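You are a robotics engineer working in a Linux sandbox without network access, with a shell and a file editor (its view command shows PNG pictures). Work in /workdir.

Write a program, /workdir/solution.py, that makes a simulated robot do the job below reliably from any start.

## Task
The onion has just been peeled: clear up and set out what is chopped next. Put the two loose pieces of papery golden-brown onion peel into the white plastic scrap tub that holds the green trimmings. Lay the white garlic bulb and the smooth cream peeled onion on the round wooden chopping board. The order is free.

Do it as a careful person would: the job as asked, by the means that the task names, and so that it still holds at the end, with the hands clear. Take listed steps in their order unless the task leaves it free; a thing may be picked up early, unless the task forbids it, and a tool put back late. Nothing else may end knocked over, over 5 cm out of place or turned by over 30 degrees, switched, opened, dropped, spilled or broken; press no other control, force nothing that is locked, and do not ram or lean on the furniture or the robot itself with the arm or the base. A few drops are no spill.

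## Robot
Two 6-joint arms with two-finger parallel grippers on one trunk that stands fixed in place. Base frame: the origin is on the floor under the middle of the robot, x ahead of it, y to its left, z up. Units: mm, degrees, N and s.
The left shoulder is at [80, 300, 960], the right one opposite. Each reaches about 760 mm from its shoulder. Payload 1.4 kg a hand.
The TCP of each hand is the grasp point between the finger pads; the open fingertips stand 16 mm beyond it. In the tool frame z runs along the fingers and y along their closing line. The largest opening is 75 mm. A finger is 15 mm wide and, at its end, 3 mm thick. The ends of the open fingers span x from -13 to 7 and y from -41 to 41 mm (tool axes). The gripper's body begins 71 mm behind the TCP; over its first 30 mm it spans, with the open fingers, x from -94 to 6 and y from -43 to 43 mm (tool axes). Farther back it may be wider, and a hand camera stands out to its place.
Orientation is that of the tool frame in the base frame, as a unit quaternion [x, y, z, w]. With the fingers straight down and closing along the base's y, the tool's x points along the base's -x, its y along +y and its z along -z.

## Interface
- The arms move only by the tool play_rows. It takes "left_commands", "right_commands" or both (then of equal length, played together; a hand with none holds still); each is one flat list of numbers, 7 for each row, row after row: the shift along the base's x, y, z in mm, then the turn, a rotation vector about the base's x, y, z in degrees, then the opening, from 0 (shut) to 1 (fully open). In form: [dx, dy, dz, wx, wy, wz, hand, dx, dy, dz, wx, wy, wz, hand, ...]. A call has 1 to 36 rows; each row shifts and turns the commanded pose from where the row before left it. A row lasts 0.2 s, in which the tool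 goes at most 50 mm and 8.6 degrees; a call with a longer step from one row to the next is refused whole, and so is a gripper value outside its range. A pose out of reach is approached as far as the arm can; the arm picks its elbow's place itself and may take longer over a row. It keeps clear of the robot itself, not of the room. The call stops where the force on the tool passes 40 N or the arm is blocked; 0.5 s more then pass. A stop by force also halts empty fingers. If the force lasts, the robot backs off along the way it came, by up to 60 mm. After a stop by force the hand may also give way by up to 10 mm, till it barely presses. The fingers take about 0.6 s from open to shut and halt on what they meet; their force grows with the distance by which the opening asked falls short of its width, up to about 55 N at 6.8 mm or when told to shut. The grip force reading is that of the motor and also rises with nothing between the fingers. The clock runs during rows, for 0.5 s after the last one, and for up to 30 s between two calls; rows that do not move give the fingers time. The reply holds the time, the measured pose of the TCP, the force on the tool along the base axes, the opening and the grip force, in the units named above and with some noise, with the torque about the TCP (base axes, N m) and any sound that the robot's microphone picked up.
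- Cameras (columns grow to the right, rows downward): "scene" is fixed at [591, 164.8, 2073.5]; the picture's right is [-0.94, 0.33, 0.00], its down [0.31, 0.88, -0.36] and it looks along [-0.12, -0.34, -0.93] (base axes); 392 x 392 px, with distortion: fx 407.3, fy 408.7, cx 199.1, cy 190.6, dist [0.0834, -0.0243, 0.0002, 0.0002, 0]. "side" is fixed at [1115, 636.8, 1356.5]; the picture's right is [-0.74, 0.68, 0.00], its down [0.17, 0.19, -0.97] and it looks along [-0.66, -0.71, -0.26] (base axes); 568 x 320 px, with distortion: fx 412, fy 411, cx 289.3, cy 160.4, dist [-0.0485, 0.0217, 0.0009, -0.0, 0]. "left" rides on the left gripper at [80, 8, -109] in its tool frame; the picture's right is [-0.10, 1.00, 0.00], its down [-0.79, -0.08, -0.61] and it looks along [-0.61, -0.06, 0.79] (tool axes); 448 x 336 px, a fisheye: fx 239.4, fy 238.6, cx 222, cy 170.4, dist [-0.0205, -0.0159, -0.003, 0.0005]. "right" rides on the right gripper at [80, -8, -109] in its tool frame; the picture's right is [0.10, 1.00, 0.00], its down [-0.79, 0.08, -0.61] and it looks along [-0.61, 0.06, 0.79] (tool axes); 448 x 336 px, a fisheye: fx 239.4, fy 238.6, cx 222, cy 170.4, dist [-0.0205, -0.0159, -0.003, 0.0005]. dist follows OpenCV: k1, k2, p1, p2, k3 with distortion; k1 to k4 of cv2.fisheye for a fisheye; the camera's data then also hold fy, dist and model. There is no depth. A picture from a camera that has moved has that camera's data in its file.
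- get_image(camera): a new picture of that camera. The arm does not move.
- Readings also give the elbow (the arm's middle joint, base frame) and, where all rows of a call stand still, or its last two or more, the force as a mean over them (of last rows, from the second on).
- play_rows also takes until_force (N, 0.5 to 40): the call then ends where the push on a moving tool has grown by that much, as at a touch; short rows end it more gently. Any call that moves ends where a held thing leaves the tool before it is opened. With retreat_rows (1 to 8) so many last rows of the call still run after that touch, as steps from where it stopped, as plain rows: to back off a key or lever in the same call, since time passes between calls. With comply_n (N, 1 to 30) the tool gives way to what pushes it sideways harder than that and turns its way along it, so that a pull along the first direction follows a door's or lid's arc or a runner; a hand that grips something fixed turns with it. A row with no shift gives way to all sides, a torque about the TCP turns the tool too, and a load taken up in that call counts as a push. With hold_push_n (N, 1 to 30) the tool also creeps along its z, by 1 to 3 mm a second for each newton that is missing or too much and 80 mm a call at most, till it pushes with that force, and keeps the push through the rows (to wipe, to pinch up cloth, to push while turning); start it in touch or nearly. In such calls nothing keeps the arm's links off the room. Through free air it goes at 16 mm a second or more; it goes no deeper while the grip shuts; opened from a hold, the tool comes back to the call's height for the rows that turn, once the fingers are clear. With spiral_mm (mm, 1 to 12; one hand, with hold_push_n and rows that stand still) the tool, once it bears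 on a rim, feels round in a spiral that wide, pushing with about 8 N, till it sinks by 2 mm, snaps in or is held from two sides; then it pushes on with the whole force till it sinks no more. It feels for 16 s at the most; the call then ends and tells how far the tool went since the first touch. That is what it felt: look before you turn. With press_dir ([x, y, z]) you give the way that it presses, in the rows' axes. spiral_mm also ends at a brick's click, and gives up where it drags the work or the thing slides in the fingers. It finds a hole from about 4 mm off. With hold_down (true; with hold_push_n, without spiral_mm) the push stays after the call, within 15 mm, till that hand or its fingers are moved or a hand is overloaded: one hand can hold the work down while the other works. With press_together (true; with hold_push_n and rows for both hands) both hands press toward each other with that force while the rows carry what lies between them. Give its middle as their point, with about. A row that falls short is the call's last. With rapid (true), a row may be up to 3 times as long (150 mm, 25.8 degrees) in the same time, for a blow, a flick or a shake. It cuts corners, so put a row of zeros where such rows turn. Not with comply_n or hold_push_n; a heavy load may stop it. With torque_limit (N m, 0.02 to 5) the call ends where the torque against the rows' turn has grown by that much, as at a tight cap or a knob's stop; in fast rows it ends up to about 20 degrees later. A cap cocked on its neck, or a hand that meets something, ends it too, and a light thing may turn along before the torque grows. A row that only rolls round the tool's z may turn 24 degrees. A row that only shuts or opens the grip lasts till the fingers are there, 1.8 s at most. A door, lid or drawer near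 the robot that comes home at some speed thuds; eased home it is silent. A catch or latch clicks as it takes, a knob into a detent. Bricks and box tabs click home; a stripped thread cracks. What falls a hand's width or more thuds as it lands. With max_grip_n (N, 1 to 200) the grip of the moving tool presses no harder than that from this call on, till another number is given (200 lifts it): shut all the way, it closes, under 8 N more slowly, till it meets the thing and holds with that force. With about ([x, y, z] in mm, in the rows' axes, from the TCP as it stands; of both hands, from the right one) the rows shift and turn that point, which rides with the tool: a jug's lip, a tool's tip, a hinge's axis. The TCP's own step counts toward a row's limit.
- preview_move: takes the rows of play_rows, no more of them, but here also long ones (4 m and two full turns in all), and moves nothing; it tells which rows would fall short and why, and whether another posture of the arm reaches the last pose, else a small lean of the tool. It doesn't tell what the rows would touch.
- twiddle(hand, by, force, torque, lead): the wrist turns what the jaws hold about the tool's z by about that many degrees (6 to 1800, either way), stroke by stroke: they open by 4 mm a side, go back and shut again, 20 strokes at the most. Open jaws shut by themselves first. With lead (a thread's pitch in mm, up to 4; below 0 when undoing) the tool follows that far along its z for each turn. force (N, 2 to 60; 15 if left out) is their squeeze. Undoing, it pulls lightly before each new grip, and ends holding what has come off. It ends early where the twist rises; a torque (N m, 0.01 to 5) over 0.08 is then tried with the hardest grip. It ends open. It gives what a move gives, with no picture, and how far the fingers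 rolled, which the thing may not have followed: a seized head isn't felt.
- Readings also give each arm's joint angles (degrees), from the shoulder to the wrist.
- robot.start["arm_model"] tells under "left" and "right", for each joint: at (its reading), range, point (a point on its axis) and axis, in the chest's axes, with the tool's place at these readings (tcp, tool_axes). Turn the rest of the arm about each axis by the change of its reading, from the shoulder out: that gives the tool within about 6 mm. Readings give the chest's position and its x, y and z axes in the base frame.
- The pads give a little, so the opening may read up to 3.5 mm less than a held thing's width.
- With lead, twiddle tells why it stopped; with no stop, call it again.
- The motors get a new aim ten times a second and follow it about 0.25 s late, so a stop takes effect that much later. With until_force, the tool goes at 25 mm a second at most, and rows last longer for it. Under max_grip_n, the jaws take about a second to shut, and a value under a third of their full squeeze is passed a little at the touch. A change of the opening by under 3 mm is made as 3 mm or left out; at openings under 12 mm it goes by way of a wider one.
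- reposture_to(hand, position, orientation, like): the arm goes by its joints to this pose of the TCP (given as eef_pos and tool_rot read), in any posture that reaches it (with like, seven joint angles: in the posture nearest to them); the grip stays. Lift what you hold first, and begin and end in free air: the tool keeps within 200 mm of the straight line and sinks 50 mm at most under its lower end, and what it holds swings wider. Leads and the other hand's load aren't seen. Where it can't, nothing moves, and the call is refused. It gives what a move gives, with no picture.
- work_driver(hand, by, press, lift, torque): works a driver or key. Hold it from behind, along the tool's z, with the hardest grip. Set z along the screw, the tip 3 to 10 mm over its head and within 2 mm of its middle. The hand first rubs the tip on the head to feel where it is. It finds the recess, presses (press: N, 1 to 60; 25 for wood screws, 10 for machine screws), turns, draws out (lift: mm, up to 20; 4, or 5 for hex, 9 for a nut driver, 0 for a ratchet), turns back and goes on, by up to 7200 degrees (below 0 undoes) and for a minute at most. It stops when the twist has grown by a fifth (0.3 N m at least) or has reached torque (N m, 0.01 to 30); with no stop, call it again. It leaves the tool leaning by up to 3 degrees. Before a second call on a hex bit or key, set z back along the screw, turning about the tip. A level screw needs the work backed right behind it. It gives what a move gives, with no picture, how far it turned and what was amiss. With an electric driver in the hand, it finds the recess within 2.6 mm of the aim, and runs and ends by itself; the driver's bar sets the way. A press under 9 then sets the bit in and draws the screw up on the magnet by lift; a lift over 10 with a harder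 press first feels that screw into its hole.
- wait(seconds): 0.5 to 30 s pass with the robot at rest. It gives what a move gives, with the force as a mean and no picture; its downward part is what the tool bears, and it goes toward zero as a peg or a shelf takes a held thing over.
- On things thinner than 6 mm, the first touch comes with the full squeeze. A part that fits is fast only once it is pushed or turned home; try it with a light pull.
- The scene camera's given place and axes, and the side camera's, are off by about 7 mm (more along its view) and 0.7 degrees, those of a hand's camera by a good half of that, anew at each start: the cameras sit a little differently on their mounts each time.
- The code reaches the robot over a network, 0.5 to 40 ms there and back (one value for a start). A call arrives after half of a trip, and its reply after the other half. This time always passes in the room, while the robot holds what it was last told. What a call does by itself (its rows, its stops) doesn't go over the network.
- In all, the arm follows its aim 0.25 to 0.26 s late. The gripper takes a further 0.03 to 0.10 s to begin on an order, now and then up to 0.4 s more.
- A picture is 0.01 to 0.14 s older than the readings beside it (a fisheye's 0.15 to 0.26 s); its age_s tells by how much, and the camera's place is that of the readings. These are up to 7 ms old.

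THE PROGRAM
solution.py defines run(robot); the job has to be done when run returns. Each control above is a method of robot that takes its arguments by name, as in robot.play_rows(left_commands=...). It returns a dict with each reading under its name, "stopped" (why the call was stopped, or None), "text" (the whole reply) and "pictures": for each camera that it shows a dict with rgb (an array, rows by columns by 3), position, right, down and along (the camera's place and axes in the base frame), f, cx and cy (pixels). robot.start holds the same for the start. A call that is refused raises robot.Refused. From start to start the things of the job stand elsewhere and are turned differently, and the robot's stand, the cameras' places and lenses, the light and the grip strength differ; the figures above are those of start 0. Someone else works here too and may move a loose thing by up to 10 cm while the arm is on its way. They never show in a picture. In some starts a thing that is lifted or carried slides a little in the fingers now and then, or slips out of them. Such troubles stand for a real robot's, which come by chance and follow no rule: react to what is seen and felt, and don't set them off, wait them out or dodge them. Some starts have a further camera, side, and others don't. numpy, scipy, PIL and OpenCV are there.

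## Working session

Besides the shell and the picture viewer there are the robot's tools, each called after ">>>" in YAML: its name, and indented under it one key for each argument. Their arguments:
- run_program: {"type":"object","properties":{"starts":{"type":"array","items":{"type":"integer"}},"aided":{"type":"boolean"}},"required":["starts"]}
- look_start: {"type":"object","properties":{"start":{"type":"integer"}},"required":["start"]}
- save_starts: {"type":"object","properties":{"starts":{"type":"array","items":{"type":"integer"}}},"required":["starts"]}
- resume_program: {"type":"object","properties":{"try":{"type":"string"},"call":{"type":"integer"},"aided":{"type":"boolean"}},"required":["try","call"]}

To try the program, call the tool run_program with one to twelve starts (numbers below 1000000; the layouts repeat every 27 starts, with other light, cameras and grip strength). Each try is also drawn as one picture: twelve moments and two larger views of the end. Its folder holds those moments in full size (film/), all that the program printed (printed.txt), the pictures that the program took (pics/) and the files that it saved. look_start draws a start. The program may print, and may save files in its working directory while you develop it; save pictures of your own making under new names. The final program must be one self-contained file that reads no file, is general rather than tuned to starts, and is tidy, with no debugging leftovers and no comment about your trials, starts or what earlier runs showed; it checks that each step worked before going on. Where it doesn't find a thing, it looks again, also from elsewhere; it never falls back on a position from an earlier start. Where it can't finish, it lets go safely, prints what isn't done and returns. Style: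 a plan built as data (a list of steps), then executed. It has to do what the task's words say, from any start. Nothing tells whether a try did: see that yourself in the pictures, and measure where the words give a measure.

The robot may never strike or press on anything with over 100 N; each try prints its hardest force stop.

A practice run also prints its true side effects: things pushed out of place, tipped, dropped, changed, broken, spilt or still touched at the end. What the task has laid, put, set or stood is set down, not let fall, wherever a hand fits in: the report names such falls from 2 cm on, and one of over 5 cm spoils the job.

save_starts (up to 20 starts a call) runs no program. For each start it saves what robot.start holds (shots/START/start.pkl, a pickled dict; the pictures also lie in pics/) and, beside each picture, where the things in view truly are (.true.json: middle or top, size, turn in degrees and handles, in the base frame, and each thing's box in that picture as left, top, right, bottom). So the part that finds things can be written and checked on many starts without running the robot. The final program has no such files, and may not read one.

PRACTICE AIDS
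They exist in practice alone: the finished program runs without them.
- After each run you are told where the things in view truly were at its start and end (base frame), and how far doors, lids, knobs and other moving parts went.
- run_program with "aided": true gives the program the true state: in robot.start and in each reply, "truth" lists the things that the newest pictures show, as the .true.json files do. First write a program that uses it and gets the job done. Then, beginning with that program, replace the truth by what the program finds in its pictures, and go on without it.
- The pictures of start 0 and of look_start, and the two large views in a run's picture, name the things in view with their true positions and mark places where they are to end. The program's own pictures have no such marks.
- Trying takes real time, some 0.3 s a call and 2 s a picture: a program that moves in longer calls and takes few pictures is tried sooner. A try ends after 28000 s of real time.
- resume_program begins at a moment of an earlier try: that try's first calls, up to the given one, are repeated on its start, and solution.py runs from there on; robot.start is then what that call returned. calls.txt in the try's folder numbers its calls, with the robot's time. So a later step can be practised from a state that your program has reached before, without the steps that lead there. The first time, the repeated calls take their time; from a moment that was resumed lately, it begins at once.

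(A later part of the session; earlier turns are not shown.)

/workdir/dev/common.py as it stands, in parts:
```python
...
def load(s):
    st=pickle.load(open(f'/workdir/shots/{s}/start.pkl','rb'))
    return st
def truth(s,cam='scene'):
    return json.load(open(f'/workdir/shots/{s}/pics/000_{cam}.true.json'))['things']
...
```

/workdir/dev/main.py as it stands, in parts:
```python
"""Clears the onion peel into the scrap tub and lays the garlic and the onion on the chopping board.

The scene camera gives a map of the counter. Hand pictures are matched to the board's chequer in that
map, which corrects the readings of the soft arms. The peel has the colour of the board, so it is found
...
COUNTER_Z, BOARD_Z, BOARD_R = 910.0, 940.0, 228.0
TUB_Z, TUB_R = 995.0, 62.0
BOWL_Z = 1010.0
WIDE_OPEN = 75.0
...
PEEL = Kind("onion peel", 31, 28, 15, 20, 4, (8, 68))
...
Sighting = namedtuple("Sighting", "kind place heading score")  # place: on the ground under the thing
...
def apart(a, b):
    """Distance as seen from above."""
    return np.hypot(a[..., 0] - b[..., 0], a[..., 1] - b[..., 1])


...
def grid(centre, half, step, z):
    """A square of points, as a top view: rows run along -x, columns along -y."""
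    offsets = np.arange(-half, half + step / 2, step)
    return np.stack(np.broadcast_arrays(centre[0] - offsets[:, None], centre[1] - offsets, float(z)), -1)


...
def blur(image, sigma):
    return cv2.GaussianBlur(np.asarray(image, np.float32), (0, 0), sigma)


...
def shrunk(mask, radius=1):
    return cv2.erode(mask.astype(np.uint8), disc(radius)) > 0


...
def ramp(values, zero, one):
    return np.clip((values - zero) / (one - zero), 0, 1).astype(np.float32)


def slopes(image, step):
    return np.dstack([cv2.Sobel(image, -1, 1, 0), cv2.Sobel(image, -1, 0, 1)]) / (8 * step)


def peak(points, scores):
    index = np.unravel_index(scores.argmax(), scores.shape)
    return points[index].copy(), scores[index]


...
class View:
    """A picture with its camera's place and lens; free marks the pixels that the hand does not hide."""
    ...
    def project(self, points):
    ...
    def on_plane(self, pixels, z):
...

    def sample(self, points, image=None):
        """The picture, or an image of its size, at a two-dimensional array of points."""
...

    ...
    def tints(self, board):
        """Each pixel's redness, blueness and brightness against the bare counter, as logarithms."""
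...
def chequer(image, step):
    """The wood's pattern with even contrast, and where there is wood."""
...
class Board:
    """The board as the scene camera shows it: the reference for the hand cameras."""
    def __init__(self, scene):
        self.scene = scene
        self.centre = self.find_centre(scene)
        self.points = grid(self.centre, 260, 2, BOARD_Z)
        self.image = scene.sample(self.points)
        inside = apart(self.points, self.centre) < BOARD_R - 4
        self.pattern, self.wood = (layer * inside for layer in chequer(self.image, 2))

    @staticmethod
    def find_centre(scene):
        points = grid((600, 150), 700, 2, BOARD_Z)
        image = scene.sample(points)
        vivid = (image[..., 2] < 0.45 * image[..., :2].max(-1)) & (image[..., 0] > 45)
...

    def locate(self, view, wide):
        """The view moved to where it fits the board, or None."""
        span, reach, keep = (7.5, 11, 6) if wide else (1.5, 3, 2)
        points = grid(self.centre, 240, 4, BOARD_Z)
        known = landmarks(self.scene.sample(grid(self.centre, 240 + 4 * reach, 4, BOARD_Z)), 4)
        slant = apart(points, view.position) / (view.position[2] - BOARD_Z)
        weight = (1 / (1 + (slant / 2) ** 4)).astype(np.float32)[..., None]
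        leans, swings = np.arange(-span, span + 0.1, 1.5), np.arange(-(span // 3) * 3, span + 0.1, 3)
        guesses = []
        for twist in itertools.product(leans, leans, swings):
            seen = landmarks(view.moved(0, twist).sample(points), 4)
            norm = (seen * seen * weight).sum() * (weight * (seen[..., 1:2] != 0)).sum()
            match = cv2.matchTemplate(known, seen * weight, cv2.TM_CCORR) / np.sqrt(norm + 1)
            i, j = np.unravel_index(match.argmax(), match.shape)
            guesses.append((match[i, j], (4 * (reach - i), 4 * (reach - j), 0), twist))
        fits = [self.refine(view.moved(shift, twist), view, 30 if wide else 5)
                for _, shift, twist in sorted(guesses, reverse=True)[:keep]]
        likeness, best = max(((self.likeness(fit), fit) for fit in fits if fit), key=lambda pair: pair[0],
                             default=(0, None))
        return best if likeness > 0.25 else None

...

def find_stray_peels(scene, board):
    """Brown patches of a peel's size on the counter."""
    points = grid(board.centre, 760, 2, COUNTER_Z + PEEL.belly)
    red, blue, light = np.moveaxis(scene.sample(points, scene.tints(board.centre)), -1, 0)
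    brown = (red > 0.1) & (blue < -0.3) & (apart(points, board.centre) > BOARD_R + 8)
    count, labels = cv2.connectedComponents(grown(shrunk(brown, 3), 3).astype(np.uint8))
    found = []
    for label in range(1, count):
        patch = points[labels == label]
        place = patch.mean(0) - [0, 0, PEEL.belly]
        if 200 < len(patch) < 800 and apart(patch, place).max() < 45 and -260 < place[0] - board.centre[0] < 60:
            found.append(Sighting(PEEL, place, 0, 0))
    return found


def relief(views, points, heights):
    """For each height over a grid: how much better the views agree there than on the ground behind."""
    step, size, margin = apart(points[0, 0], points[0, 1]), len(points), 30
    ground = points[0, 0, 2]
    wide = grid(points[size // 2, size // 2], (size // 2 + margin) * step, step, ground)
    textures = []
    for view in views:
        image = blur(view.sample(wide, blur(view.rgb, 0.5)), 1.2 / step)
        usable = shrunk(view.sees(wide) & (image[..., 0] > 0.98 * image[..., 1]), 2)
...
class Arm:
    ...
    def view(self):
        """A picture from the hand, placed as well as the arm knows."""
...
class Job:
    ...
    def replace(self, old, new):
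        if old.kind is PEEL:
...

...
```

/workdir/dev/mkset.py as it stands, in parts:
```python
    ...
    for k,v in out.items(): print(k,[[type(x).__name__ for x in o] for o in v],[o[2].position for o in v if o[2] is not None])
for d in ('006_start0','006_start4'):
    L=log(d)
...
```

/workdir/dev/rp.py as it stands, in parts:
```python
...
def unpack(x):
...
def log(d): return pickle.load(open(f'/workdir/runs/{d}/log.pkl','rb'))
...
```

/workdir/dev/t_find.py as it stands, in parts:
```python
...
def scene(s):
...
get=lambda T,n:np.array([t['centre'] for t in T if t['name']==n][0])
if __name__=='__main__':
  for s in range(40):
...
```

```bash
cd /workdir/dev && cat t_find.py | head -20; python3 - <<'EOF'
import re
s=open('main.py').read()
s=s.replace('''        self.pattern, self.wood = (layer * inside for layer in chequer(self.image, 2))
''','''        self.pattern, self.wood = (layer * inside for layer in chequer(self.image, 2))
        waves = np.stack(np.broadcast_arrays(np.fft.fftfreq(1024, -2)[:, None], np.fft.rfftfreq(1024, -2)), -1)
        power = np.abs(np.fft.rfft2(self.pattern, (1024, 1024))) * (np.linalg.norm(waves, axis=-1) > 1 / 40)
        x, y = 2 * np.pi * peak(waves, power)[0]
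        self.waves = np.array([[x, y], [-y, x]])  # the two diagonal waves that make up the chequer
''')
s=s.replace('''    def locate(self, view, wide):
''','''    def cover(self, view, points):
        """Over a grid level with the board: 1 where something brown hides the ground, -1 where that shows.

        On the board that is where the chequer breaks off. It is 0 where the view tells nothing.
        """
        step = apart(points[0, 0], points[0, 1])
        image = blur(view.sample(points, blur(view.rgb, 0.5)), 1.2 / step)
        sees, radius = shrunk(view.sees(points), 2), apart(points, self.centre)
        red, green, blue = np.moveaxis(image, -1, 0)
        wood = shrunk((red > 1.04 * green) & (blue < 0.7 * red) & sees & (radius < BOARD_R - 4))
        pattern, squares = chequer(image, step)[0] * wood, 0
        for wave in self.waves:
            phase = points[..., :2] @ wave
            offset = np.arctan2(*(blur(pattern * part(phase), 30 / step) for part in (np.sin, np.cos)))
            squares = squares + np.cos(phase - offset)
        shown = slopes(np.log(red + green + 10), step) * wood[..., None]
        shown /= np.sqrt(overlap(shown, shown, 2 / step) + 1e-4)[..., None]
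        due = slopes(blur(np.tanh(5 * squares), 2 / step), step) * wood[..., None]
        match = overlap(shown, due, 5 / step) / np.sqrt(
            overlap(shown, shown, 5 / step) * overlap(due, due, 5 / step) + 1e-9)
        below = points + (points - view.position) * (BOARD_Z - COUNTER_Z) / (view.position[2] - BOARD_Z)
        counter = (sees & (np.minimum(radius, apart(below, self.centre)) > BOARD_R + 4)
                   & (below[..., 0] > self.centre[0] - COUNTER_EDGE))
        red, blue, _ = np.moveaxis(view.sample(points, view.tints(self.centre)), -1, 0)
        brown = ramp(red, 0.05, 0.13) * ramp(blue, -0.15, -0.35)
        return (2 * ramp(match, 0.8, 0.3) - 1) * wood + (2 * brown - 1) * counter

    def locate(self, view, wide):
''')
s=s.replace('''def peak(points, scores):''','''def overlap(a, b, sigma):
    """The local mean of the product of two fields of vectors."""
    return blur((a * b).sum(-1), sigma)


def peak(points, scores):''')
s=s.replace('''TUB_Z, TUB_R = 995.0, 62.0
''','''COUNTER_EDGE = 255.0  # the counter's front edge, from the board's middle
TUB_Z, TUB_R = 995.0, 62.0
''')
a=s.index('def find_stray_peels'); b=s.index('def relief(')
s=s[:a]+'''def spot_peels(scene, board):
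    """Patches of a peel's size that may be peel, the likeliest first."""
    points = grid(board.centre - [0, 100, 0], 640, 2, BOARD_Z)
    cover = board.cover(scene, points)
    scores = blur(cover, 5) - np.maximum(blur(cover, 16) + 0.1, 0)
    scores[points[..., 0] > board.centre[0] + np.where(apart(points, board.centre) < BOARD_R, BOARD_R, 40)] = -1
    found = []
    while scores.max() > -0.1:
        point, score = peak(points, scores)
        scores[apart(points, point) < 50] = -1
        ground = board.ground(point)
        place = scene.on_plane(scene.project(point), ground + PEEL.belly)[0] - [0, 0, PEEL.belly]
        found.append(Sighting(PEEL, place, 0, score))
    return found


'''+s[b:]
open('main.py','w').write(s)
EOF
cat > t_spot.py <<'EOF'
from rp import *
from t_find import scene
def rep(tag,sc,T):
    b=Board(sc); t0=time.time(); F=spot_peels(sc,b); dt=time.time()-t0
    off=(b.centre-[t['centre'] for t in T if 'board' in t['name']][0])*[1,1,0]
    P=[np.array(t['centre'])+off for t in T if t['name']=='onion peel']
    s=tag+' '
    for p in P:
        f=[f for f in F if apart(f.place,p)<30]
        s+=' z%d '%p[2]+('MISS' if not f else '%.2f(%2.0f)'%(f[0].score,apart(f[0].place,p)))
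    s+=' FP '+' '.join('%.2f(%d,%d)'%(f.score,*(f.place-b.centre)[:2]) for f in F if all(apart(f.place,p)>=30 for p in P))
    print(s); return b
if __name__=='__main__':
  for s in range(40):
    st=load(s); rep(str(s),View(st['pictures']['scene']),truth(s))
  for d in ('006_start0','006_start4'):
    for e in [e for e in log(d) if e[0]=='stock'][1:12:2 if d[-1]=='4' else 9]:
        rep(d+' %d'%e[1],unpack(e[2]['board']),[t for v in e[4].values() for t in v])
EOF
python3 t_spot.py
```

```text
from common import load,truth,pickle,glob,sheet
from main import *
import sys,time
np.set_printoptions(precision=1,suppress=True,linewidth=200)
def scene(s):
    v=View(load(s)['pictures']['scene']); T=truth(s); b=np.array([t['centre'] for t in T if 'board' in t['name']][0])
    return v.moved(np.r_[b[:2]-Board.find_centre(v)[:2],0]),T
get=lambda T,n:np.array([t['centre'] for t in T if t['name']==n][0])
if __name__=='__main__':
  for s in range(40):
    v,T=scene(s); t0=time.time(); B=Board(v); tub,sc=find_tub(v,B,B.centre-[150,300,0],480); line=f'{s} tub {None if tub is None else (tub-get(T,"scrap tub"))[:2]} {sc:.2f}'
    for k in (ONION,GARLIC):
        f=find_ball(k,v,B,B.centre,480); line+=' | none' if f is None else f' | {(f.place-get(T,k.name))[:2]} {f.score:.2f}'
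    print(line,[(p.place-B.centre)[:2] for p in find_stray_peels(v,B)],'%.1fs'%(time.time()-t0))
0  z950 0.79(17) z951 0.85( 9) FP 0.56(25,-103) 0.12(11,147) 0.04(88,76) 0.00(-39,39) 0.00(29,66) -0.00(-37,88) -0.00(-293,-287) -0.00(-293,-337) -0.00(-293,-388) -0.00(-293,-439) -0.00(-293,-580) -0.00(-293,-631) -0.00(-293,-682) -0.00(-293,-732) -0.00(-293,-489) -0.00(-293,-236) -0.00(122,188) -0.00(-291,233) -0.00(-291,180) -0.00(-291,130) -0.00(-291,79) -0.00(-291,-74) -0.00(-291,-127) -0.00(-291,-177) -0.00(-157,290) -0.00(-44,249) -0.00(-109,274) -0.00(6,231) -0.00(70,204) -0.00(-289,28) -0.00(-289,-21) -0.00(-206,304) -0.01(-275,282) -0.01(49,112) -0.01(161,157) -0.03(-116,-85) -0.04(-269,-534) -0.08(-251,328) -0.08(-320,-534) -0.09(-64,298) -0.09(-326,272) -0.09(-334,-206) -0.09(-334,-46) -0.10(-334,4) -0.10(-3,282) -0.10(-336,156) -0.10(-336,-153) -0.10(-336,105) -0.10(-336,209) -0.10(-336,-100) -0.10(-170,340) -0.10(-119,324) -0.10(-336,55) -0.10(-303,324) -0.10(-338,-260) -0.10(-338,-311) -0.10(-338,-362) -0.10(-338,-412) -0.10(-338,-463) -0.10(-338,-605) -0.10(-338,-655) -0.10(-338,-706) -0.10(-214,365) -0.10(-279,371) -0.10(-362,-751) -0.10(-364,-508) -0.10(-364,-558) -0.10(-354,314) -0.10(-370,247) -0.10(40,306) -0.10(-24,328) -0.10(-74,349) -0.10(-334,365) -0.10(-131,375) -0.10(-378,-19) -0.10(-378,-70) -0.10(-378,-181) -0.10(-380,132) -0.10(-380,81) -0.10(-380,30) -0.10(-380,-125) -0.10(-380,-232) -0.10(-380,184) -0.10(-176,399) -0.10(-243,407) -0.10(20,353) -0.10(-364,405)
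1  z950 0.90(11) z951 0.83( 2) FP 0.33(-19,16) 0.20(5,-102) 0.09(94,-197) 0.06(88,81) 0.04(-185,-118) 0.00(-209,-56) 0.00(29,65) -0.00(-10,105) -0.00(-295,424) -0.00(-295,-279) -0.00(-295,-330) -0.00(-295,-381) -0.00(-295,-431) -0.00(-295,-482) -0.00(-295,-533) -0.00(-295,374) -0.00(-295,475) -0.00(-295,526) -0.00(-295,-229) -0.00(-295,-583) -0.00(-295,323) -0.00(-293,272) -0.00(-293,222) -0.00(-293,171) -0.00(-293,121) -0.00(-293,70) -0.00(-293,-77) -0.00(-293,-128) -0.00(-293,-178) -0.00(-293,-634) -0.00(-293,-684) -0.00(-293,-735) -0.00(-291,19) -0.00(-55,85) -0.01(39,114) -0.01(-277,-28) -0.05(-156,-157) -0.09(-327,-38) -0.10(-337,248) -0.10(-337,197) -0.10(-337,-154) -0.10(-337,147) -0.10(-337,-658) -0.10(-337,-711) -0.10(-337,-103) -0.10(-337,96) -0.10(-337,46) -0.10(-339,451) -0.10(-339,400) -0.10(-339,349) -0.10(-339,299) -0.10(-339,-253) -0.10(-339,-304) -0.10(-339,-354) -0.10(-339,-405) -0.10(-339,-456) -0.10(-339,-506) -0.10(-339,-557) -0.10(-339,501) -0.10(-339,-607) -0.10(-351,-202) -0.10(-354,550) -0.10(-362,1) -0.10(-372,-63) -0.10(-376,-745) -0.10(-382,224) -0.10(-382,173) -0.10(-382,123) -0.10(-382,72) -0.10(-382,-128) -0.10(-382,-682)
2  z950 0.57(22) z951 0.88( 9) FP 0.44(11,-101) 0.35(-189,12) 0.31(-183,-115) 0.29(-197,-36) 0.11(3,152) 0.10(-79,101) 0.08(-33,28) 0.07(-181,125) 0.05(-154,-155) 0.03(86,75) 0.00(27,69) -0.00(-24,493) -0.00(-83,497) -0.00(-143,501) -0.00(28,489) -0.00(-297,-276) -0.00(-297,-327) -0.00(-297,-465) -0.00(-297,-377) -0.00(-297,335) -0.00(-297,-225) -0.00(-27,105) -0.00(-194,503) -0.00(-297,-515) -0.00(-295,424) -0.00(-295,284) -0.00(-295,234) -0.00(-295,183) -0.00(-295,132) -0.00(-295,82) -0.00(-295,-73) -0.00(-295,-124) -0.00(-295,-175) -0.00(-295,-566) -0.00(-295,-617) -0.00(-295,-667) -0.00(-295,-718) -0.00(-293,31) -0.00(-291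,-19) -0.00(-245,497) -0.02(41,117) -0.05(-291,475) -0.07(-271,380) -0.08(-322,380) -0.08(-326,-420) -0.09(-224,544) -0.09(-113,542) -0.09(-336,-750) -0.09(-336,-43) -0.09(-52,538) -0.09(-287,526) -0.09(-338,7) -0.10(-340,260) -0.10(-340,209) -0.10(-340,159) -0.10(-340,-150) -0.10(-340,108) -0.10(-340,-694) -0.10(-340,-100) -0.10(-340,-590) -0.10(-340,57) -0.10(-340,-643) -0.10(4,536) -0.10(-342,311) -0.10(-342,-250) -0.10(-342,-300) -0.10(-342,-351) -0.10(-342,-489) -0.10(-342,-540) -0.10(-338,453) -0.10(-269,-420) -0.10(-354,-199) -0.10(-334,503) -0.10(-364,408) -0.10(-366,355) -0.10(-370,-394) -0.10(-370,-444) -0.10(-381,-67) -0.10(-381,-724) -0.10(-383,-17) -0.10(-381,481) -0.10(-385,236) -0.10(-385,185) -0.10(-385,134) -0.10(-385,84) -0.10(-385,33) -0.10(-385,-124) -0.10(-385,-615) -0.10(-385,-667) -0.10(-362,546)
3  z950 0.89( 5) z951 0.87( 0) FP 0.46(8,-101) 0.08(14,146) 0.01(-176,126) 0.00(48,87) -0.00(-38,85) -0.00(-292,-396) -0.00(-292,-446) -0.00(-292,-345) -0.00(-49,319) -0.00(-112,350) -0.00(-171,378) -0.00(-292,-294) -0.00(-290,-669) -0.00(-290,-738) -0.00(-290,-554) -0.00(-290,-243) -0.00(-290,-617) -0.00(-290,-503) -0.00(-290,321) -0.00(-290,271) -0.00(-290,220) -0.00(-290,169) -0.00(-290,119) -0.00(-290,-87) -0.00(-290,-138) -0.00(-290,-189) -0.00(1,291) -0.00(4,59) -0.00(-288,68) -0.00(-286,17) -0.00(-286,-33) -0.00(-220,392) -0.00(39,256) -0.01(-274,370) -0.09(-262,421) -0.09(-329,-704) -0.09(-63,368) -0.09(-331,-586) -0.09(-325,360) -0.09(-124,400) -0.09(-331,-57) -0.09(-331,-6) -0.09(-2,342) -0.09(-183,429) -0.09(-333,43) -0.10(-335,196) -0.10(-335,246) -0.10(-335,-475) -0.10(-335,-213) -0.10(-335,-162) -0.10(-335,-527) -0.10(-335,145) -0.10(-335,-641) -0.10(-335,297) -0.10(-335,-112) -0.10(-335,94) -0.10(-337,-420) -0.10(-337,-369) -0.10(-337,-319)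 -0.10(-337,-268) -0.10(-313,411) -0.10(-343,-753) -0.10(-226,457) -0.10(-293,461) -0.10(-75,419) -0.10(-17,390) -0.10(-370,336) -0.10(-136,451) -0.10(-361,396) -0.10(-374,-675) -0.10(39,370) -0.10(-376,-31) -0.10(-376,-81) -0.10(-376,-558) -0.10(-378,19) -0.10(-378,-609) -0.10(-179,480) -0.10(-343,451) -0.10(-380,222) -0.10(-380,171) -0.10(-380,121) -0.10(-380,70) -0.10(-380,-136) -0.10(-380,-448) -0.10(-380,-187) -0.10(-380,273) -0.10(-380,-237) -0.10(-380,-499) -0.10(-256,498) -0.10(-88,469) -0.10(-29,441) -0.10(-327,500) -0.10(25,419)
4  z950 0.70(14) z951 0.74(14) FP 0.49(9,-103) 0.42(-207,28) 0.20(-39,24) 0.06(88,80) 0.02(49,121) 0.01(35,46) 0.00(-53,72) 0.00(0,113) -0.00(36,547) -0.00(-293,-272) -0.00(-293,379) -0.00(-293,-323) -0.00(-293,328) -0.00(-269,547) -0.00(-293,-222) -0.00(-293,-629) -0.00(-291,-495) -0.00(-291,-732) -0.00(-291,-546) -0.00(-291,-404) -0.00(-291,-679) -0.00(-291,472) -0.00(-291,278) -0.00(-291,227) -0.00(-291,176) -0.00(-291,126) -0.00(-291,-90) -0.00(-291,-141) -0.00(-289,75) -0.00(-287,-27) -0.00(-285,24) -0.00(40,496) -0.02(-218,547) -0.03(-156,-152) -0.03(-271,425) -0.06(-49,121) -0.07(-267,-448) -0.08(-317,-448) -0.08(-321,-586) -0.08(-311,519) -0.08(-321,421) -0.09(-323,-181) -0.09(-323,-363) -0.09(-330,-56) -0.09(-330,0) -0.09(-334,51) -0.10(-336,253) -0.10(-336,203) -0.10(-336,152) -0.10(-336,-704) -0.10(-336,-116) -0.10(-336,-521) -0.10(-336,101) -0.10(-338,354) -0.10(-338,304) -0.10(-338,-246) -0.10(-338,-297) -0.10(-338,-653) -0.10(-342,468) -0.10(-348,-408) -0.10(-360,-748) -0.10(-360,-477) -0.10(-354,547) -0.10(-366,397) -0.10(-366,-610) -0.10(-368,-157) -0.10(-368,-337) -0.10(-370,-560) -0.10(-372,-27) -0.10(-372,-207) -0.10(-374,-80) -0.10(-376,22) -0.10(-380,229) -0.10(-380,178) -0.10(-380,128) -0.10(-380,77) -0.10(-380,502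)
5  z950 0.85(14) z951 0.92(11) FP 0.42(3,-105) 0.38(-165,-133) 0.23(-195,-90) 0.10(0,150) 0.04(88,75) 0.02(-69,48) 0.00(29,63) -0.00(-31,103) -0.00(-300,-292) -0.00(-300,-343) -0.00(-300,-393) -0.00(-300,-444) -0.00(-300,-495) -0.00(-300,-545) -0.00(-300,-596) -0.00(-34,374) -0.00(-146,418) -0.00(30,347) -0.00(-85,394) -0.00(-297,-160) -0.00(-297,369) -0.00(-297,319) -0.00(-297,268) -0.00(-297,218) -0.00(-297,167) -0.00(-297,116) -0.00(-297,66) -0.00(-297,-63) -0.00(-297,-211) -0.00(-297,-647) -0.00(-297,-697) -0.00(-297,-748) -0.00(-196,436) -0.00(-295,15) -0.00(33,113) -0.01(-247,438) -0.01(-283,-112) -0.05(-295,420) -0.09(-330,-252) -0.09(-330,-23) -0.09(-334,-110) -0.09(-81,97) -0.09(12,396) -0.09(-101,442) -0.09(-223,483) -0.09(-287,471) -0.10(-342,244) -0.10(-342,193) -0.10(-342,295) -0.10(-342,143) -0.10(-342,-671) -0.10(-342,-722) -0.10(-342,92) -0.10(-342,345) -0.10(-342,-187) -0.10(-342,41) -0.10(-44,424) -0.10(-156,469) -0.10(-344,-316) -0.10(-344,-367) -0.10(-344,-418) -0.10(-344,-468) -0.10(-344,-519) -0.10(-344,-570) -0.10(-344,-620) -0.10(-342,396) -0.10(-336,451) -0.10(-358,-65) -0.10(-263,515) -0.10(-372,-144) -0.10(-374,1) -0.10(-374,-276) -0.10(-182,513) -0.10(-377,-225) -0.10(1,446) -0.10(-328,501) -0.10(-60,473) -0.10(-111,493) -0.10(-383,426) -0.10(-387,270) -0.10(-387,220) -0.10(-387,169) -0.10(-387,118) -0.10(-387,68) -0.10(-387,-695) -0.10(-387,-746) -0.10(-387,321) -0.10(-387,372) -0.10(-377,481) -0.10(-223,546) -0.10(-304,546) -0.10(-368,532) -0.10(-135,538) -0.10(46,471) -0.10(-12,495)
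6  z950 0.84( 5) z951 0.86( 8) FP 0.42(9,-99) 0.09(-70,34) 0.08(8,148) 0.01(84,79) 0.01(-21,34) 0.00(25,64) 0.00(34,534) 0.00(-16,546) 0.00(-67,546) 0.00(-117,546) 0.00(-168,546) -0.00(-19,107) -0.00(-294,-284) -0.00(-294,-335) -0.00(-294,-386) -0.00(-294,-436) -0.00(-294,-487) -0.00(-294,-538) -0.00(-294,-588) -0.00(-294,376) -0.00(-294,-639) -0.00(-294,-234) -0.00(-294,325) -0.00(-292,-751) -0.00(-292,-700) -0.00(-292,465) -0.00(-292,274) -0.00(-292,224) -0.00(-292,173) -0.00(-292,122) -0.00(-292,72) -0.00(-292,-71) -0.00(-292,-122) -0.00(-292,-173) -0.00(-219,546) -0.00(-290,21) -0.00(-62,83) -0.00(-267,526) -0.00(41,111) -0.04(-269,-25) -0.07(-267,420) -0.07(-181,123) -0.08(-318,420) -0.08(-320,-29) -0.09(-316,509) -0.09(-334,-201) -0.09(-334,-670) -0.10(-336,250) -0.10(-336,199) -0.10(-336,149) -0.10(-336,-148) -0.10(-336,-724) -0.10(-336,98) -0.10(-336,-98) -0.10(-336,47) -0.10(-338,351) -0.10(-338,301) -0.10(-338,-258) -0.10(-338,-309) -0.10(-338,-359) -0.10(-338,-410) -0.10(-338,-461) -0.10(-338,-511) -0.10(-338,-562) -0.10(-338,-613) -0.10(-342,465) -0.10(-361,3) -0.10(-363,396) -0.10(-365,-53) -0.10(-352,546) -0.10(-379,-177) -0.10(-379,-643) -0.10(-379,-694) -0.10(-379,501) -0.10(-381,226) -0.10(-381,175) -0.10(-381,124) -0.10(-381,74) -0.10(-381,-122) -0.10(-381,-228) -0.10(-381,-749)
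7  z950 0.79( 7) z951 0.89( 1) FP 0.57(80,-201) 0.49(9,-106) 0.46(33,-215) 0.19(-43,21) 0.02(68,52) 0.00(-47,70) -0.00(-4,106) -0.00(-287,-476) -0.00(-289,-287) -0.00(-289,-338) -0.00(0,434) -0.00(-289,-236) -0.00(-289,353) -0.00(-50,454) -0.00(-101,474) -0.00(-151,495) -0.00(19,62) -0.00(-285,-526) -0.00(-285,-577) -0.00(-287,-425) -0.00(-287,-644) -0.00(-287,440) -0.00(-287,302) -0.00(-287,251) -0.00(-287,201) -0.00(-287,150) -0.00(-287,-94) -0.00(-287,-145) -0.00(-287,-695) -0.00(-287,-745) -0.00(-285,99) -0.00(-204,511) -0.00(-283,48) -0.00(-283,-1) -0.00(47,104) -0.01(-269,488) -0.02(36,397) -0.04(-265,-192) -0.06(-51,119) -0.06(-263,-48) -0.08(-249,535) -0.08(-316,-192) -0.08(-316,-382) -0.08(-316,397) -0.08(-314,-50) -0.09(-174,551) -0.09(-320,480) -0.09(-153,-154) -0.09(-326,-609) -0.09(-328,24) -0.09(-330,75) -0.10(-332,278) -0.10(-332,227) -0.10(-332,176) -0.10(-332,-121) -0.10(-332,126) -0.10(-111,525) -0.10(-60,505) -0.10(-299,529) -0.10(-332,-721) -0.10(-9,484) -0.10(-332,-449) -0.10(-332,-670) -0.10(-330,-551) -0.10(-334,328) -0.10(-334,-261) -0.10(-334,-311) -0.10(-332,-500) -0.10(-261,-380) -0.10(-261,395) -0.10(-348,438) -0.10(-354,-19) -0.10(-358,-76) -0.10(-360,-163) -0.10(-360,-216) -0.10(-360,373) -0.10(-360,-356) -0.10(-360,-407) -0.10(-350,521) -0.10(36,505) -0.10(-370,-636) -0.10(-20,535) -0.10(-370,-585) -0.10(-374,51) -0.10(-376,253) -0.10(-376,203) -0.10(-376,152) -0.10(-376,-745) -0.10(-376,-695) -0.10(-376,-474) -0.10(-376,-530)
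8  z950 0.52(20) z951 0.83(26) FP 0.75(-197,-29) 0.42(-124,53) 0.33(-197,65) 0.22(-140,-3) 0.20(86,-199) 0.16(-49,25) 0.14(5,-104) 0.04(-211,17) 0.00(29,63) 0.00(42,538) 0.00(-7,540) 0.00(-58,540) 0.00(-109,542) 0.00(-159,544) 0.00(-210,540) -0.00(-4,108) -0.00(-295,-281) -0.00(-295,-332) -0.00(-295,-625) -0.00(-295,-676) -0.00(-295,-726) -0.00(-295,-382) -0.00(-295,355) -0.00(-45,81) -0.00(-295,-231) -0.00(-295,-575) -0.00(-295,305) -0.00(-293,455) -0.00(-293,254) -0.00(-293,204) -0.00(-293,153) -0.00(-293,102) -0.00(-293,-83) -0.00(-293,-133) -0.00(-293,-433) -0.00(-293,-484) -0.00(-289,28) -0.00(-289,-30) -0.00(76,77) -0.00(-260,519) -0.00(-281,404) -0.01(-278,-182) -0.01(45,116) -0.04(-270,-530) -0.04(-162,-153) -0.08(-321,-530) -0.08(-309,503) -0.09(-327,64) -0.09(-329,-192) -0.09(-329,418) -0.09(-331,-2) -0.09(-335,-54) -0.10(-337,230) -0.10(-337,179) -0.10(-337,-457) -0.10(-337,129) -0.10(-337,-109) -0.10(-339,331) -0.10(-339,281) -0.10(-339,-255) -0.10(-339,-305) -0.10(-339,-356) -0.10(-339,-599) -0.10(-339,-649) -0.10(-339,-700) -0.10(-339,-407) -0.10(-345,467) -0.10(-329,550) -0.10(-359,378) -0.10(-364,-154) -0.10(-363,-502) -0.10(-363,-745) -0.10(-366,-554) -0.10(-368,34) -0.10(-372,90) -0.10(-374,-216) -0.10(-366,513) -0.10(-378,-24) -0.10(-380,-79) -0.10(-380,424) -0.10(-382,206) -0.10(-382,155)
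9  z950 0.81(15) z951 0.92(13) FP 0.39(4,-102) 0.33(-208,5) 0.11(-82,110) 0.05(18,-45) 0.05(0,149) 0.03(-44,33) 0.01(-184,-37) 0.01(59,56) 0.00(10,60) -0.00(29,511) -0.00(-28,108) -0.00(-33,505) -0.00(-94,499) -0.00(-155,493) -0.00(-298,-279) -0.00(-298,-330) -0.00(-298,-380) -0.00(-298,-431) -0.00(-298,-482) -0.00(-298,-532) -0.00(-298,-228) -0.00(-298,-751) -0.00(-205,487) -0.00(-298,316) -0.00(-296,399) -0.00(-296,266) -0.00(-296,215) -0.00(-296,164) -0.00(-296,114) -0.00(-296,63) -0.00(-296,-68) -0.00(-296,-119) -0.00(-296,-169) -0.00(-296,-583) -0.00(-296,-634) -0.00(-296,-684) -0.00(34,104) -0.00(-292,12) -0.00(-256,470) -0.07(-303,450) -0.08(-327,359) -0.09(-327,-27) -0.09(-63,545) -0.09(-337,-717) -0.09(-128,537) -0.09(-339,-198) -0.09(-244,521) -0.09(-339,34) -0.10(-341,241) -0.10(-341,191) -0.10(-341,-145) -0.10(-341,140) -0.10(-185,533) -0.10(-341,-607) -0.10(-341,-660) -0.10(-341,-94) -0.10(-341,89) -0.10(-343,292) -0.10(-343,-252) -0.10(-343,-303) -0.10(-343,-354) -0.10(-343,-405) -0.10(-343,-455) -0.10(-343,-506) -0.10(-343,-557) -0.10(-296,501) -0.10(-343,420) -0.10(-343,480) -0.10(-371,-52) -0.10(-371,335) -0.10(-376,-1) -0.10(-375,-751) -0.10(-382,-690) -0.10(-321,545) -0.10(-382,385) -0.10(-384,61) -0.10(-384,-173) -0.10(-386,217) -0.10(-386,166) -0.10(-386,116) -0.10(-386,-119) -0.10(-386,-224) -0.10(-386,-632) -0.10(-384,450) -0.10(-367,525)
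10  z950 0.59(22) z951 0.85(16) FP 0.49(10,-101) 0.30(-210,-34) 0.17(-43,24) 0.14(0,155) 0.01(61,60) 0.00(-3,54) -0.00(-45,85) -0.00(31,99) -0.00(-38,444) -0.00(-89,450) -0.00(-142,456) -0.00(42,434) -0.00(-294,-286) -0.00(-294,-748) -0.00(-294,-531) -0.00(-294,-337) -0.00(-294,-698) -0.00(-294,-236) -0.00(-294,-582) -0.00(-294,-481) -0.00(-192,461) -0.00(-294,-647) -0.00(-292,384) -0.00(-292,333) -0.00(-292,282) -0.00(-292,232) -0.00(-292,181) -0.00(-292,130) -0.00(-292,80) -0.00(-292,-88) -0.00(-292,-138) -0.00(-292,-388) -0.00(-288,29) -0.00(-288,-33) -0.00(-245,454) -0.01(-277,-187) -0.03(-271,-434) -0.06(-292,434) -0.08(-322,-438) -0.09(5,471) -0.09(-328,-197) -0.09(-328,0) -0.09(-223,501) -0.09(-332,-57) -0.09(-334,-612) -0.09(-334,51) -0.09(-286,485) -0.10(-336,258) -0.10(-336,207) -0.10(-336,309) -0.10(-336,157) -0.10(-336,-114) -0.10(-336,106) -0.10(-336,359) -0.10(-111,497) -0.10(-164,503) -0.10(-59,491) -0.10(-338,-260) -0.10(-338,-311) -0.10(-338,-722) -0.10(-338,-507) -0.10(-338,-558) -0.10(-338,-361) -0.10(-338,-671) -0.10(-336,410) -0.10(-332,465) -0.10(-363,-159) -0.10(-363,-406) -0.10(42,507) -0.10(-367,-463) -0.10(-263,531) -0.10(-14,517) -0.10(-373,-25) -0.10(-373,-221) -0.10(-198,546) -0.10(-326,515) -0.10(-377,-82) -0.10(-379,78) -0.10(-379,27) -0.10(-379,-588) -0.10(-379,-639) -0.10(-134,544) -0.10(-377,440) -0.10(-81,538) -0.10(-381,284) -0.10(-381,234) -0.10(-381,183) -0.10(-381,132) -0.10(-381,-750) -0.10(-381,335) -0.10(-381,386) -0.10(-373,495) -0.10(-367,546)
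< truncated lines 26-51 >
...0(-50,451) -0.10(-376,355) -0.10(6,426) -0.10(-372,410) -0.10(-378,92) -0.10(-378,-442) -0.10(-378,-495) -0.10(-380,250) -0.10(-380,197) -0.10(-380,147) -0.10(-380,301) -0.10(-366,461) -0.10(-208,522) -0.10(-289,522) -0.10(-360,511) -0.10(-123,518)
37  z950 0.67(20) z951 0.82(19) FP 0.45(9,-101) 0.25(-45,21) 0.12(-209,33) 0.03(-182,-120) 0.03(-73,102) 0.01(64,54) 0.00(-6,50) -0.00(-14,106) -0.00(35,94) -0.00(-295,-279) -0.00(-295,399) -0.00(-295,-329) -0.00(-295,-485) -0.00(-295,-435) -0.00(-295,-380) -0.00(-295,348) -0.00(-295,-228) -0.00(-295,-536) -0.00(-293,-696) -0.00(-293,-619) -0.00(-293,498) -0.00(-293,298) -0.00(-293,247) -0.00(-293,196) -0.00(-293,146) -0.00(-293,95) -0.00(-293,-68) -0.00(-293,-119) -0.00(-293,-169) -0.00(-293,-747) -0.00(-287,549) -0.00(-291,44) -0.00(-291,-17) -0.00(-281,448) -0.08(-323,-579) -0.09(-327,-658) -0.09(-329,462) -0.09(-331,14) -0.09(-335,-198) -0.10(-333,529) -0.10(-337,273) -0.10(-337,223) -0.10(-337,172) -0.10(-337,-145) -0.10(-337,-722) -0.10(-337,121) -0.10(-337,-94) -0.10(-337,71) -0.10(-337,-44) -0.10(-339,375) -0.10(-339,324) -0.10(-339,-252) -0.10(-339,-303) -0.10(-339,-354) -0.10(-339,-459) -0.10(-339,-510) -0.10(-339,-404) -0.10(-358,-617) -0.10(-360,421) -0.10(-368,-552) -0.10(-370,492) -0.10(-372,-682) -0.10(-376,-9) -0.10(-378,40) -0.10(-380,-173) -0.10(-380,549) -0.10(-382,249) -0.10(-382,198) -0.10(-382,148) -0.10(-382,97) -0.10(-382,-68) -0.10(-382,-119) -0.10(-382,-224) -0.10(-382,-747)
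38  z950 0.37(15) z951 0.87(11) FP 0.42(-45,20) 0.27(11,-96) 0.24(92,-196) 0.10(43,-214) 0.03(-73,69) 0.01(39,42) 0.00(-179,-121) 0.00(5,134) 0.00(35,91) -0.00(-31,97) -0.00(-293,-359) -0.00(-293,-411) -0.00(-293,-462) -0.00(-293,-513) -0.00(-293,-563) -0.00(-293,-614) -0.00(-293,-664) -0.00(-293,-715) -0.00(-291,432) -0.00(-293,-308) -0.00(-291,-223) -0.00(-291,382) -0.00(-291,483) -0.00(-291,550) -0.00(-291,331) -0.00(-291,280) -0.00(-291,230) -0.00(-291,179) -0.00(-291,128) -0.00(-291,78) -0.00(-291,-73) -0.00(-291,-124) -0.00(-289,-22) -0.00(-287,27) -0.00(80,71) -0.01(-277,-174) -0.08(-321,-265) -0.09(-327,-164) -0.09(-332,519) -0.09(-334,-746) -0.09(-334,49) -0.10(-336,256) -0.10(-336,205) -0.10(-336,307) -0.10(-336,155) -0.10(-336,357) -0.10(-336,-99) -0.10(-336,104) -0.10(-336,-49) -0.10(-336,459) -0.10(-336,408) -0.10(-338,-383) -0.10(-338,-436) -0.10(-338,-486) -0.10(-338,-537) -0.10(-338,-588) -0.10(-338,-638) -0.10(-338,-689) -0.10(-338,-332) -0.10(-342,-213) -0.10(-348,1) -0.10(-366,-290) -0.10(-372,-136) -0.10(-372,550) -0.10(-376,495) -0.10(-378,76) -0.10(-378,-719) -0.10(-380,282) -0.10(-380,232) -0.10(-380,181) -0.10(-380,131) -0.10(-380,-73) -0.10(-380,333) -0.10(-380,384) -0.10(-380,434)
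39  z950 0.90( 9) z951 0.88(18) FP 0.50(78,-200) 0.46(9,-103) 0.39(29,-212) 0.07(70,46) 0.02(-49,30) 0.00(-37,83) -0.00(37,87) -0.00(-289,-380) -0.00(-289,-433) -0.00(-289,-658) -0.00(-289,-708) -0.00(-289,-483) -0.00(-289,-599) -0.00(-289,-540) -0.00(-289,-327) -0.00(-289,-276) -0.00(32,402) -0.00(-54,432) -0.00(-125,457) -0.00(-175,473) -0.00(-289,-226) -0.00(-287,406) -0.00(-287,355) -0.00(-287,305) -0.00(-287,254) -0.00(-287,203) -0.00(-287,153) -0.00(-287,102) -0.00(-287,-94) -0.00(-287,-145) -0.00(-2,119) -0.00(-283,51) -0.00(-283,0) -0.00(1,52) -0.00(-226,479) -0.01(-271,455) -0.03(-267,-47) -0.03(-17,396) -0.06(-116,-103) -0.08(-3,445) -0.09(-319,-185) -0.09(-317,-53) -0.09(-78,477) -0.09(-271,505) -0.09(-326,-745) -0.09(-321,445) -0.09(-196,520) -0.09(-328,27) -0.10(-332,-512) -0.10(-332,-568) -0.10(-332,-627) -0.10(-332,280) -0.10(-332,230) -0.10(-332,331) -0.10(-332,179) -0.10(-332,382) -0.10(-332,-120) -0.10(-332,128) -0.10(-332,77) -0.10(-137,507) -0.10(-334,-250) -0.10(-334,-301) -0.10(-334,-351) -0.10(-334,-404) -0.10(-334,-457) -0.10(-334,-682) -0.10(-322,495) -0.10(-240,546) -0.10(-27,489) -0.10(-354,-17) -0.10(36,475) -0.10(-362,-80) -0.10(-291,552) -0.10(-364,-161) -0.10(-90,528) -0.10(-366,420) -0.10(-368,-212) -0.10(-370,-718) -0.10(-366,471) -0.10(-374,49) -0.10(-374,-540) -0.10(-374,-597) -0.10(-376,307) -0.10(-376,256) -0.10(-376,205) -0.10(-376,155) -0.10(-376,104) -0.10(-376,-485) -0.10(-376,-652) -0.10(-376,357) -0.10(-342,542) -0.10(12,520) -0.10(-40,540)
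006_start0 48  z950 0.78(18) z928 0.79( 8) FP 0.41(7,-103) 0.11(11,147) 0.06(-118,-85) 0.03(86,78) 0.01(-41,35) 0.00(31,64) -0.00(-37,84) -0.00(-293,-287) -0.00(-293,-337) -0.00(-293,-388) -0.00(-293,-688) -0.00(-293,-739) -0.00(-293,-439) -0.00(-293,-637) -0.00(-293,-236) -0.00(122,188) -0.00(-291,233) -0.00(-291,182) -0.00(-291,132) -0.00(-291,81) -0.00(-291,-74) -0.00(-291,-125) -0.00(-291,-175) -0.00(-291,-489) -0.00(-291,-540) -0.00(-50,251) -0.00(-157,290) -0.00(2,233) -0.00(-109,274) -0.00(72,204) -0.00(-289,30) -0.00(-289,-19) -0.00(-206,304) -0.01(-277,-589) -0.01(47,112) -0.01(-275,282) -0.01(161,157) -0.08(-251,328) -0.09(-328,-576) -0.09(-326,272) -0.09(-64,300) -0.09(-334,-206) -0.09(-334,-46) -0.10(-334,6) -0.10(-9,284) -0.10(-336,-514) -0.10(-336,158) -0.10(-336,-151) -0.10(-170,340) -0.10(-336,107) -0.10(-336,209) -0.10(-336,-100) -0.10(-119,324) -0.10(-336,57) -0.10(40,268) -0.10(-303,324) -0.10(-338,-260) -0.10(-338,-311) -0.10(-338,-362) -0.10(-338,-412) -0.10(-338,-463) -0.10(-338,-662) -0.10(-338,-712) -0.10(-214,365) -0.10(-279,371) -0.10(-362,-615) -0.10(-354,314) -0.10(-370,247) -0.10(-372,-550) -0.10(-372,-751) -0.10(-74,351) -0.10(-24,332) -0.10(28,318) -0.10(-131,375) -0.10(-334,365) -0.10(-378,-17) -0.10(-378,-70) -0.10(-378,-179) -0.10(-378,-230) -0.10(-380,134) -0.10(-380,83) -0.10(-380,32) -0.10(-380,-125) -0.10(-380,184) -0.10(-176,399) -0.10(-243,407) -0.10(-364,405)
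006_start4 38  z950 0.67(13) z919 0.18(19) FP 0.36(13,-99) 0.20(-39,24) 0.04(86,82) 0.02(49,123) 0.01(35,46) 0.00(-43,74) -0.00(36,547) -0.00(0,113) -0.00(-293,379) -0.00(-291,-653) -0.00(-291,-503) -0.00(-293,328) -0.00(-269,547) -0.00(-291,-748) -0.00(-291,-452) -0.00(-291,-554) -0.00(-291,472) -0.00(-291,-402) -0.00(-291,278) -0.00(-291,227) -0.00(-291,176) -0.00(-291,126) -0.00(-291,75) -0.00(-291,-86) -0.00(-291,-137) -0.00(-291,-187) -0.00(-291,-238) -0.00(-291,-288) -0.00(-291,-339) -0.00(-287,24) -0.00(-287,-25) -0.00(40,496) -0.01(-277,-604) -0.02(-218,547) -0.03(-271,-701) -0.03(-271,425) -0.06(-158,-150) -0.08(-181,119) -0.08(-49,123) -0.08(-311,519) -0.08(-321,421) -0.08(-321,-708) -0.09(-328,-590) -0.09(-332,-371) -0.09(-332,-56) -0.09(-332,0) -0.10(-336,253) -0.10(-336,203) -0.10(-336,-163) -0.10(-336,152) -0.10(-336,-426) -0.10(-336,-213) -0.10(-336,-112) -0.10(-336,101) -0.10(-336,-315) -0.10(-336,-529) -0.10(-336,-477) -0.10(-336,-264) -0.10(-336,51) -0.10(-338,354) -0.10(-338,304) -0.10(-342,-639) -0.10(-342,468) -0.10(-352,-748) -0.10(-354,547) -0.10(-366,397) -0.10(-366,-683) -0.10(-372,-566) -0.10(-374,-27) -0.10(-376,-80) -0.10(-376,-345) -0.10(-376,-396) -0.10(-378,22) -0.10(-380,229) -0.10(-380,178) -0.10(-380,128) -0.10(-380,77) -0.10(-380,-137) -0.10(-380,-187) -0.10(-380,-238) -0.10(-380,-288) -0.10(-380,-450) -0.10(-380,-505) -0.10(-380,502)
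006_start4 164  z920 0.53( 9) z919 0.16(17) FP 0.33(11,-101) 0.24(-39,24) 0.13(90,84) 0.01(49,117) 0.00(33,54) -0.00(-37,84) -0.00(36,543) -0.00(-293,379) -0.00(-291,-507) -0.00(-269,547) -0.00(-293,328) -0.00(-291,-558) -0.00(-291,-659) -0.00(-291,-748) -0.00(-291,-440) -0.00(-291,472) -0.00(-291,-373) -0.00(-291,278) -0.00(-291,227) -0.00(-291,176) -0.00(-291,126) -0.00(-291,75) -0.00(-291,-82) -0.00(-291,-133) -0.00(-291,-183) -0.00(-291,-234) -0.00(-291,-284) -0.00(-291,-608) -0.00(0,117) -0.00(-287,24) -0.00(-287,-25) -0.00(40,492) -0.01(-218,547) -0.03(-271,425) -0.06(-156,-152) -0.07(-267,-703) -0.07(-267,-329) -0.08(-317,-703) -0.08(-317,-329) -0.08(-321,421) -0.08(-311,519) -0.09(-332,-410) -0.09(-332,-471) -0.09(-332,-52) -0.09(-332,0) -0.10(-336,253) -0.10(-336,203) -0.10(-336,-207) -0.10(-336,-258) -0.10(-336,-157) -0.10(-336,152) -0.10(-336,-633) -0.10(-336,-106) -0.10(-336,-582) -0.10(-336,101) -0.10(-336,-531) -0.10(-336,51) -0.10(-338,355) -0.10(-338,304) -0.10(-342,-748) -0.10(-342,468) -0.10(-356,-363) -0.10(-362,-303) -0.10(-362,-679) -0.10(-354,547) -0.10(-366,397) -0.10(-372,-440) -0.10(-376,-23) -0.10(-376,-76) -0.10(-376,-495) -0.10(-380,229) -0.10(-380,178) -0.10(-380,128) -0.10(-380,77) -0.10(-380,26) -0.10(-380,-130) -0.10(-380,-181) -0.10(-380,-232) -0.10(-380,-608) -0.10(-380,-558) -0.10(-380,502)
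006_start4 263  z920 0.62(10) z919 0.36(12) FP 0.38(9,-105) 0.22(-37,22) 0.04(86,79) 0.02(5,143) 0.00(35,95) -0.00(-39,83) -0.00(8,547) -0.00(-252,547) -0.00(-293,-730) -0.00(-293,367) -0.00(-293,-679) -0.00(34,486) -0.00(-293,-477) -0.00(-291,-588) -0.00(-291,460) -0.00(-291,-537) -0.00(-291,316) -0.00(-291,266) -0.00(-291,215) -0.00(-291,164) -0.00(-291,114) -0.00(-291,-82) -0.00(-291,-132) -0.00(-291,-183) -0.00(-291,-234) -0.00(-291,-371) -0.00(-291,-422) -0.00(-291,-284) -0.00(1,56) -0.00(-289,63) -0.00(-287,13) -0.00(-202,547) -0.02(-158,-151) -0.02(40,436) -0.03(-271,-35) -0.03(-271,413) -0.04(-179,121) -0.04(-269,-634) -0.05(-289,511) -0.07(51,44) -0.08(-319,-634) -0.08(-319,-327) -0.08(-321,409) -0.09(-321,-41) -0.09(-333,-507) -0.09(-333,39) -0.10(-335,292) -0.10(-335,-448) -0.10(-335,241) -0.10(-335,-159) -0.10(-335,191) -0.10(-335,-209) -0.10(-335,140) -0.10(-335,-562) -0.10(-335,-398) -0.10(-335,-108) -0.10(-335,-260) -0.10(-335,89) -0.10(-337,343) -0.10(-337,-705) -0.10(-335,484) -0.10(-325,547) -0.10(-358,-5) -0.10(-362,-606) -0.10(-362,440) -0.10(-364,-302) -0.10(-364,-353) -0.10(-364,-661) -0.10(-366,-65) -0.10(-366,-748) -0.10(-366,385) -0.10(-376,-479) -0.10(-370,523) -0.10(-378,-531) -0.10(-380,268) -0.10(-380,217) -0.10(-380,166) -0.10(-380,116) -0.10(-380,65) -0.10(-380,-132) -0.10(-380,-183) -0.10(-380,-234) -0.10(-380,-422)
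006_start4 364  z920 0.60( 9) z919 0.35(12) FP 0.48(11,-101) 0.19(-33,24) 0.01(66,58) 0.00(31,93) -0.00(-37,83) -0.00(8,547) -0.00(-252,547) -0.00(-293,-724) -0.00(-293,-673) -0.00(-293,369) -0.00(28,496) -0.00(-293,-479) -0.00(-293,-622) -0.00(-291,-572) -0.00(-291,460) -0.00(-291,318) -0.00(-291,268) -0.00(-291,217) -0.00(-291,166) -0.00(-291,116) -0.00(-291,-82) -0.00(-291,-132) -0.00(-291,-183) -0.00(-291,-234) -0.00(-291,-373) -0.00(-291,-424) -0.00(-289,65) -0.00(-289,-284) -0.00(-287,15) -0.00(-8,123) -0.00(-202,547) -0.00(9,48) -0.00(40,446) -0.02(-273,-33) -0.03(-271,-525) -0.04(-269,413) -0.05(-158,-151) -0.05(-289,511) -0.08(-315,-329) -0.08(-319,413) -0.08(-321,-521) -0.09(-323,-41) -0.09(-333,41) -0.10(-335,294) -0.10(-335,-450) -0.10(-335,243) -0.10(-335,-159) -0.10(-335,193) -0.10(-335,-209) -0.10(-335,142) -0.10(-335,-400) -0.10(-335,-108) -0.10(-335,-260) -0.10(-335,91) -0.10(-337,345) -0.10(-337,-697) -0.10(-337,-748) -0.10(-337,-647) -0.10(-337,-596) -0.10(-265,-329) -0.10(-335,484) -0.10(-325,547) -0.10(-358,-3) -0.10(-360,-304) -0.10(-360,-355) -0.10(-362,-551) -0.10(-364,-493) -0.10(-364,389) -0.10(-364,440) -0.10(-368,-65) -0.10(-370,523) -0.10(-380,270) -0.10(-380,219) -0.10(-380,168) -0.10(-380,118) -0.10(-380,67) -0.10(-380,-132) -0.10(-380,-183) -0.10(-380,-234) -0.10(-380,-424)
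006_start4 456  z920 0.62( 9) z919 0.34(12) FP 0.48(11,-103) 0.17(-37,24) 0.00(64,60) -0.00(-37,83) -0.00(8,547) -0.00(-252,547) -0.00(27,95) -0.00(-293,-730) -0.00(-293,367) -0.00(-293,-679) -0.00(30,492) -0.00(-291,-592) -0.00(-291,460) -0.00(-291,-541) -0.00(-291,316) -0.00(-291,266) -0.00(-291,215) -0.00(-291,164) -0.00(-291,114) -0.00(-291,-82) -0.00(-291,-132) -0.00(-291,-183) -0.00(-291,-234) -0.00(-291,-371) -0.00(-291,-422) -0.00(-291,-472) -0.00(-289,63) -0.00(-289,-284) -0.00(-287,13) -0.00(3,52) -0.00(-202,547) -0.01(-12,127) -0.01(40,442) -0.03(-271,-35) -0.03(-271,413) -0.05(-289,511) -0.05(-158,-151) -0.08(-317,-327) -0.08(-319,-634) -0.08(-180,121) -0.08(-321,409) -0.09(-321,-41) -0.09(-329,-507) -0.09(-333,39) -0.10(-335,292) -0.10(-335,-448) -0.10(-335,241) -0.10(-335,-159) -0.10(-335,191) -0.10(-335,-566) -0.10(-335,140) -0.10(-335,-209) -0.10(-335,-398) -0.10(-335,-108) -0.10(-335,-260) -0.10(-335,89) -0.10(-337,343) -0.10(-337,-705) -0.10(-265,-636) -0.10(-335,484) -0.10(-325,547) -0.10(-358,-5) -0.10(-362,-351) -0.10(-362,440) -0.10(-364,-661) -0.10(-364,-610) -0.10(-366,-65) -0.10(-366,-300) -0.10(-366,-748) -0.10(-366,385) -0.10(-374,-483) -0.10(-376,-533) -0.10(-370,523) -0.10(-380,268) -0.10(-380,217) -0.10(-380,166) -0.10(-380,116) -0.10(-380,65) -0.10(-380,-132) -0.10(-380,-183) -0.10(-380,-234) -0.10(-380,-422)
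006_start4 550  z920 0.58( 9) z919 0.37(12) FP 0.52(9,-103) 0.22(-35,24) 0.01(66,58) -0.00(-37,83) -0.00(-254,547) -0.00(8,547) -0.00(29,93) -0.00(-293,-722) -0.00(-293,369) -0.00(-293,-671) -0.00(30,492) -0.00(-293,-483) -0.00(-291,-588) -0.00(-291,460) -0.00(-291,318) -0.00(-291,268) -0.00(-291,217) -0.00(-291,166) -0.00(-291,116) -0.00(-291,-82) -0.00(-291,-132) -0.00(-291,-183) -0.00(-291,-234) -0.00(-291,-371) -0.00(-291,-422) -0.00(-291,-533) -0.00(-289,65) -0.00(-289,-284) -0.00(-287,15) -0.00(-204,547) -0.00(-10,125) -0.00(7,48) -0.01(40,442) -0.01(-178,-121) -0.02(-273,-33) -0.04(-269,413) -0.05(-291,511) -0.08(-317,-327) -0.08(-319,413) -0.08(-321,-628) -0.09(-323,-41) -0.09(-333,-452) -0.09(-333,41) -0.10(-335,294) -0.10(-335,243) -0.10(-335,-557) -0.10(-335,-159) -0.10(-335,193) -0.10(-335,142) -0.10(-335,-209) -0.10(-335,-398) -0.10(-335,-108) -0.10(-335,-260) -0.10(-335,91) -0.10(-337,345) -0.10(-337,-746) -0.10(-337,-695) -0.10(-337,-507) -0.10(-335,484) -0.10(-327,547) -0.10(-358,-3) -0.10(-362,-351) -0.10(-364,389) -0.10(-364,-600) -0.10(-364,440) -0.10(-366,-300) -0.10(-366,-653) -0.10(-368,-65) -0.10(-378,-426) -0.10(-378,-477) -0.10(-372,521) -0.10(-380,270) -0.10(-380,219) -0.10(-380,168) -0.10(-380,118) -0.10(-380,67) -0.10(-380,-132) -0.10(-380,-183) -0.10(-380,-234)
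```

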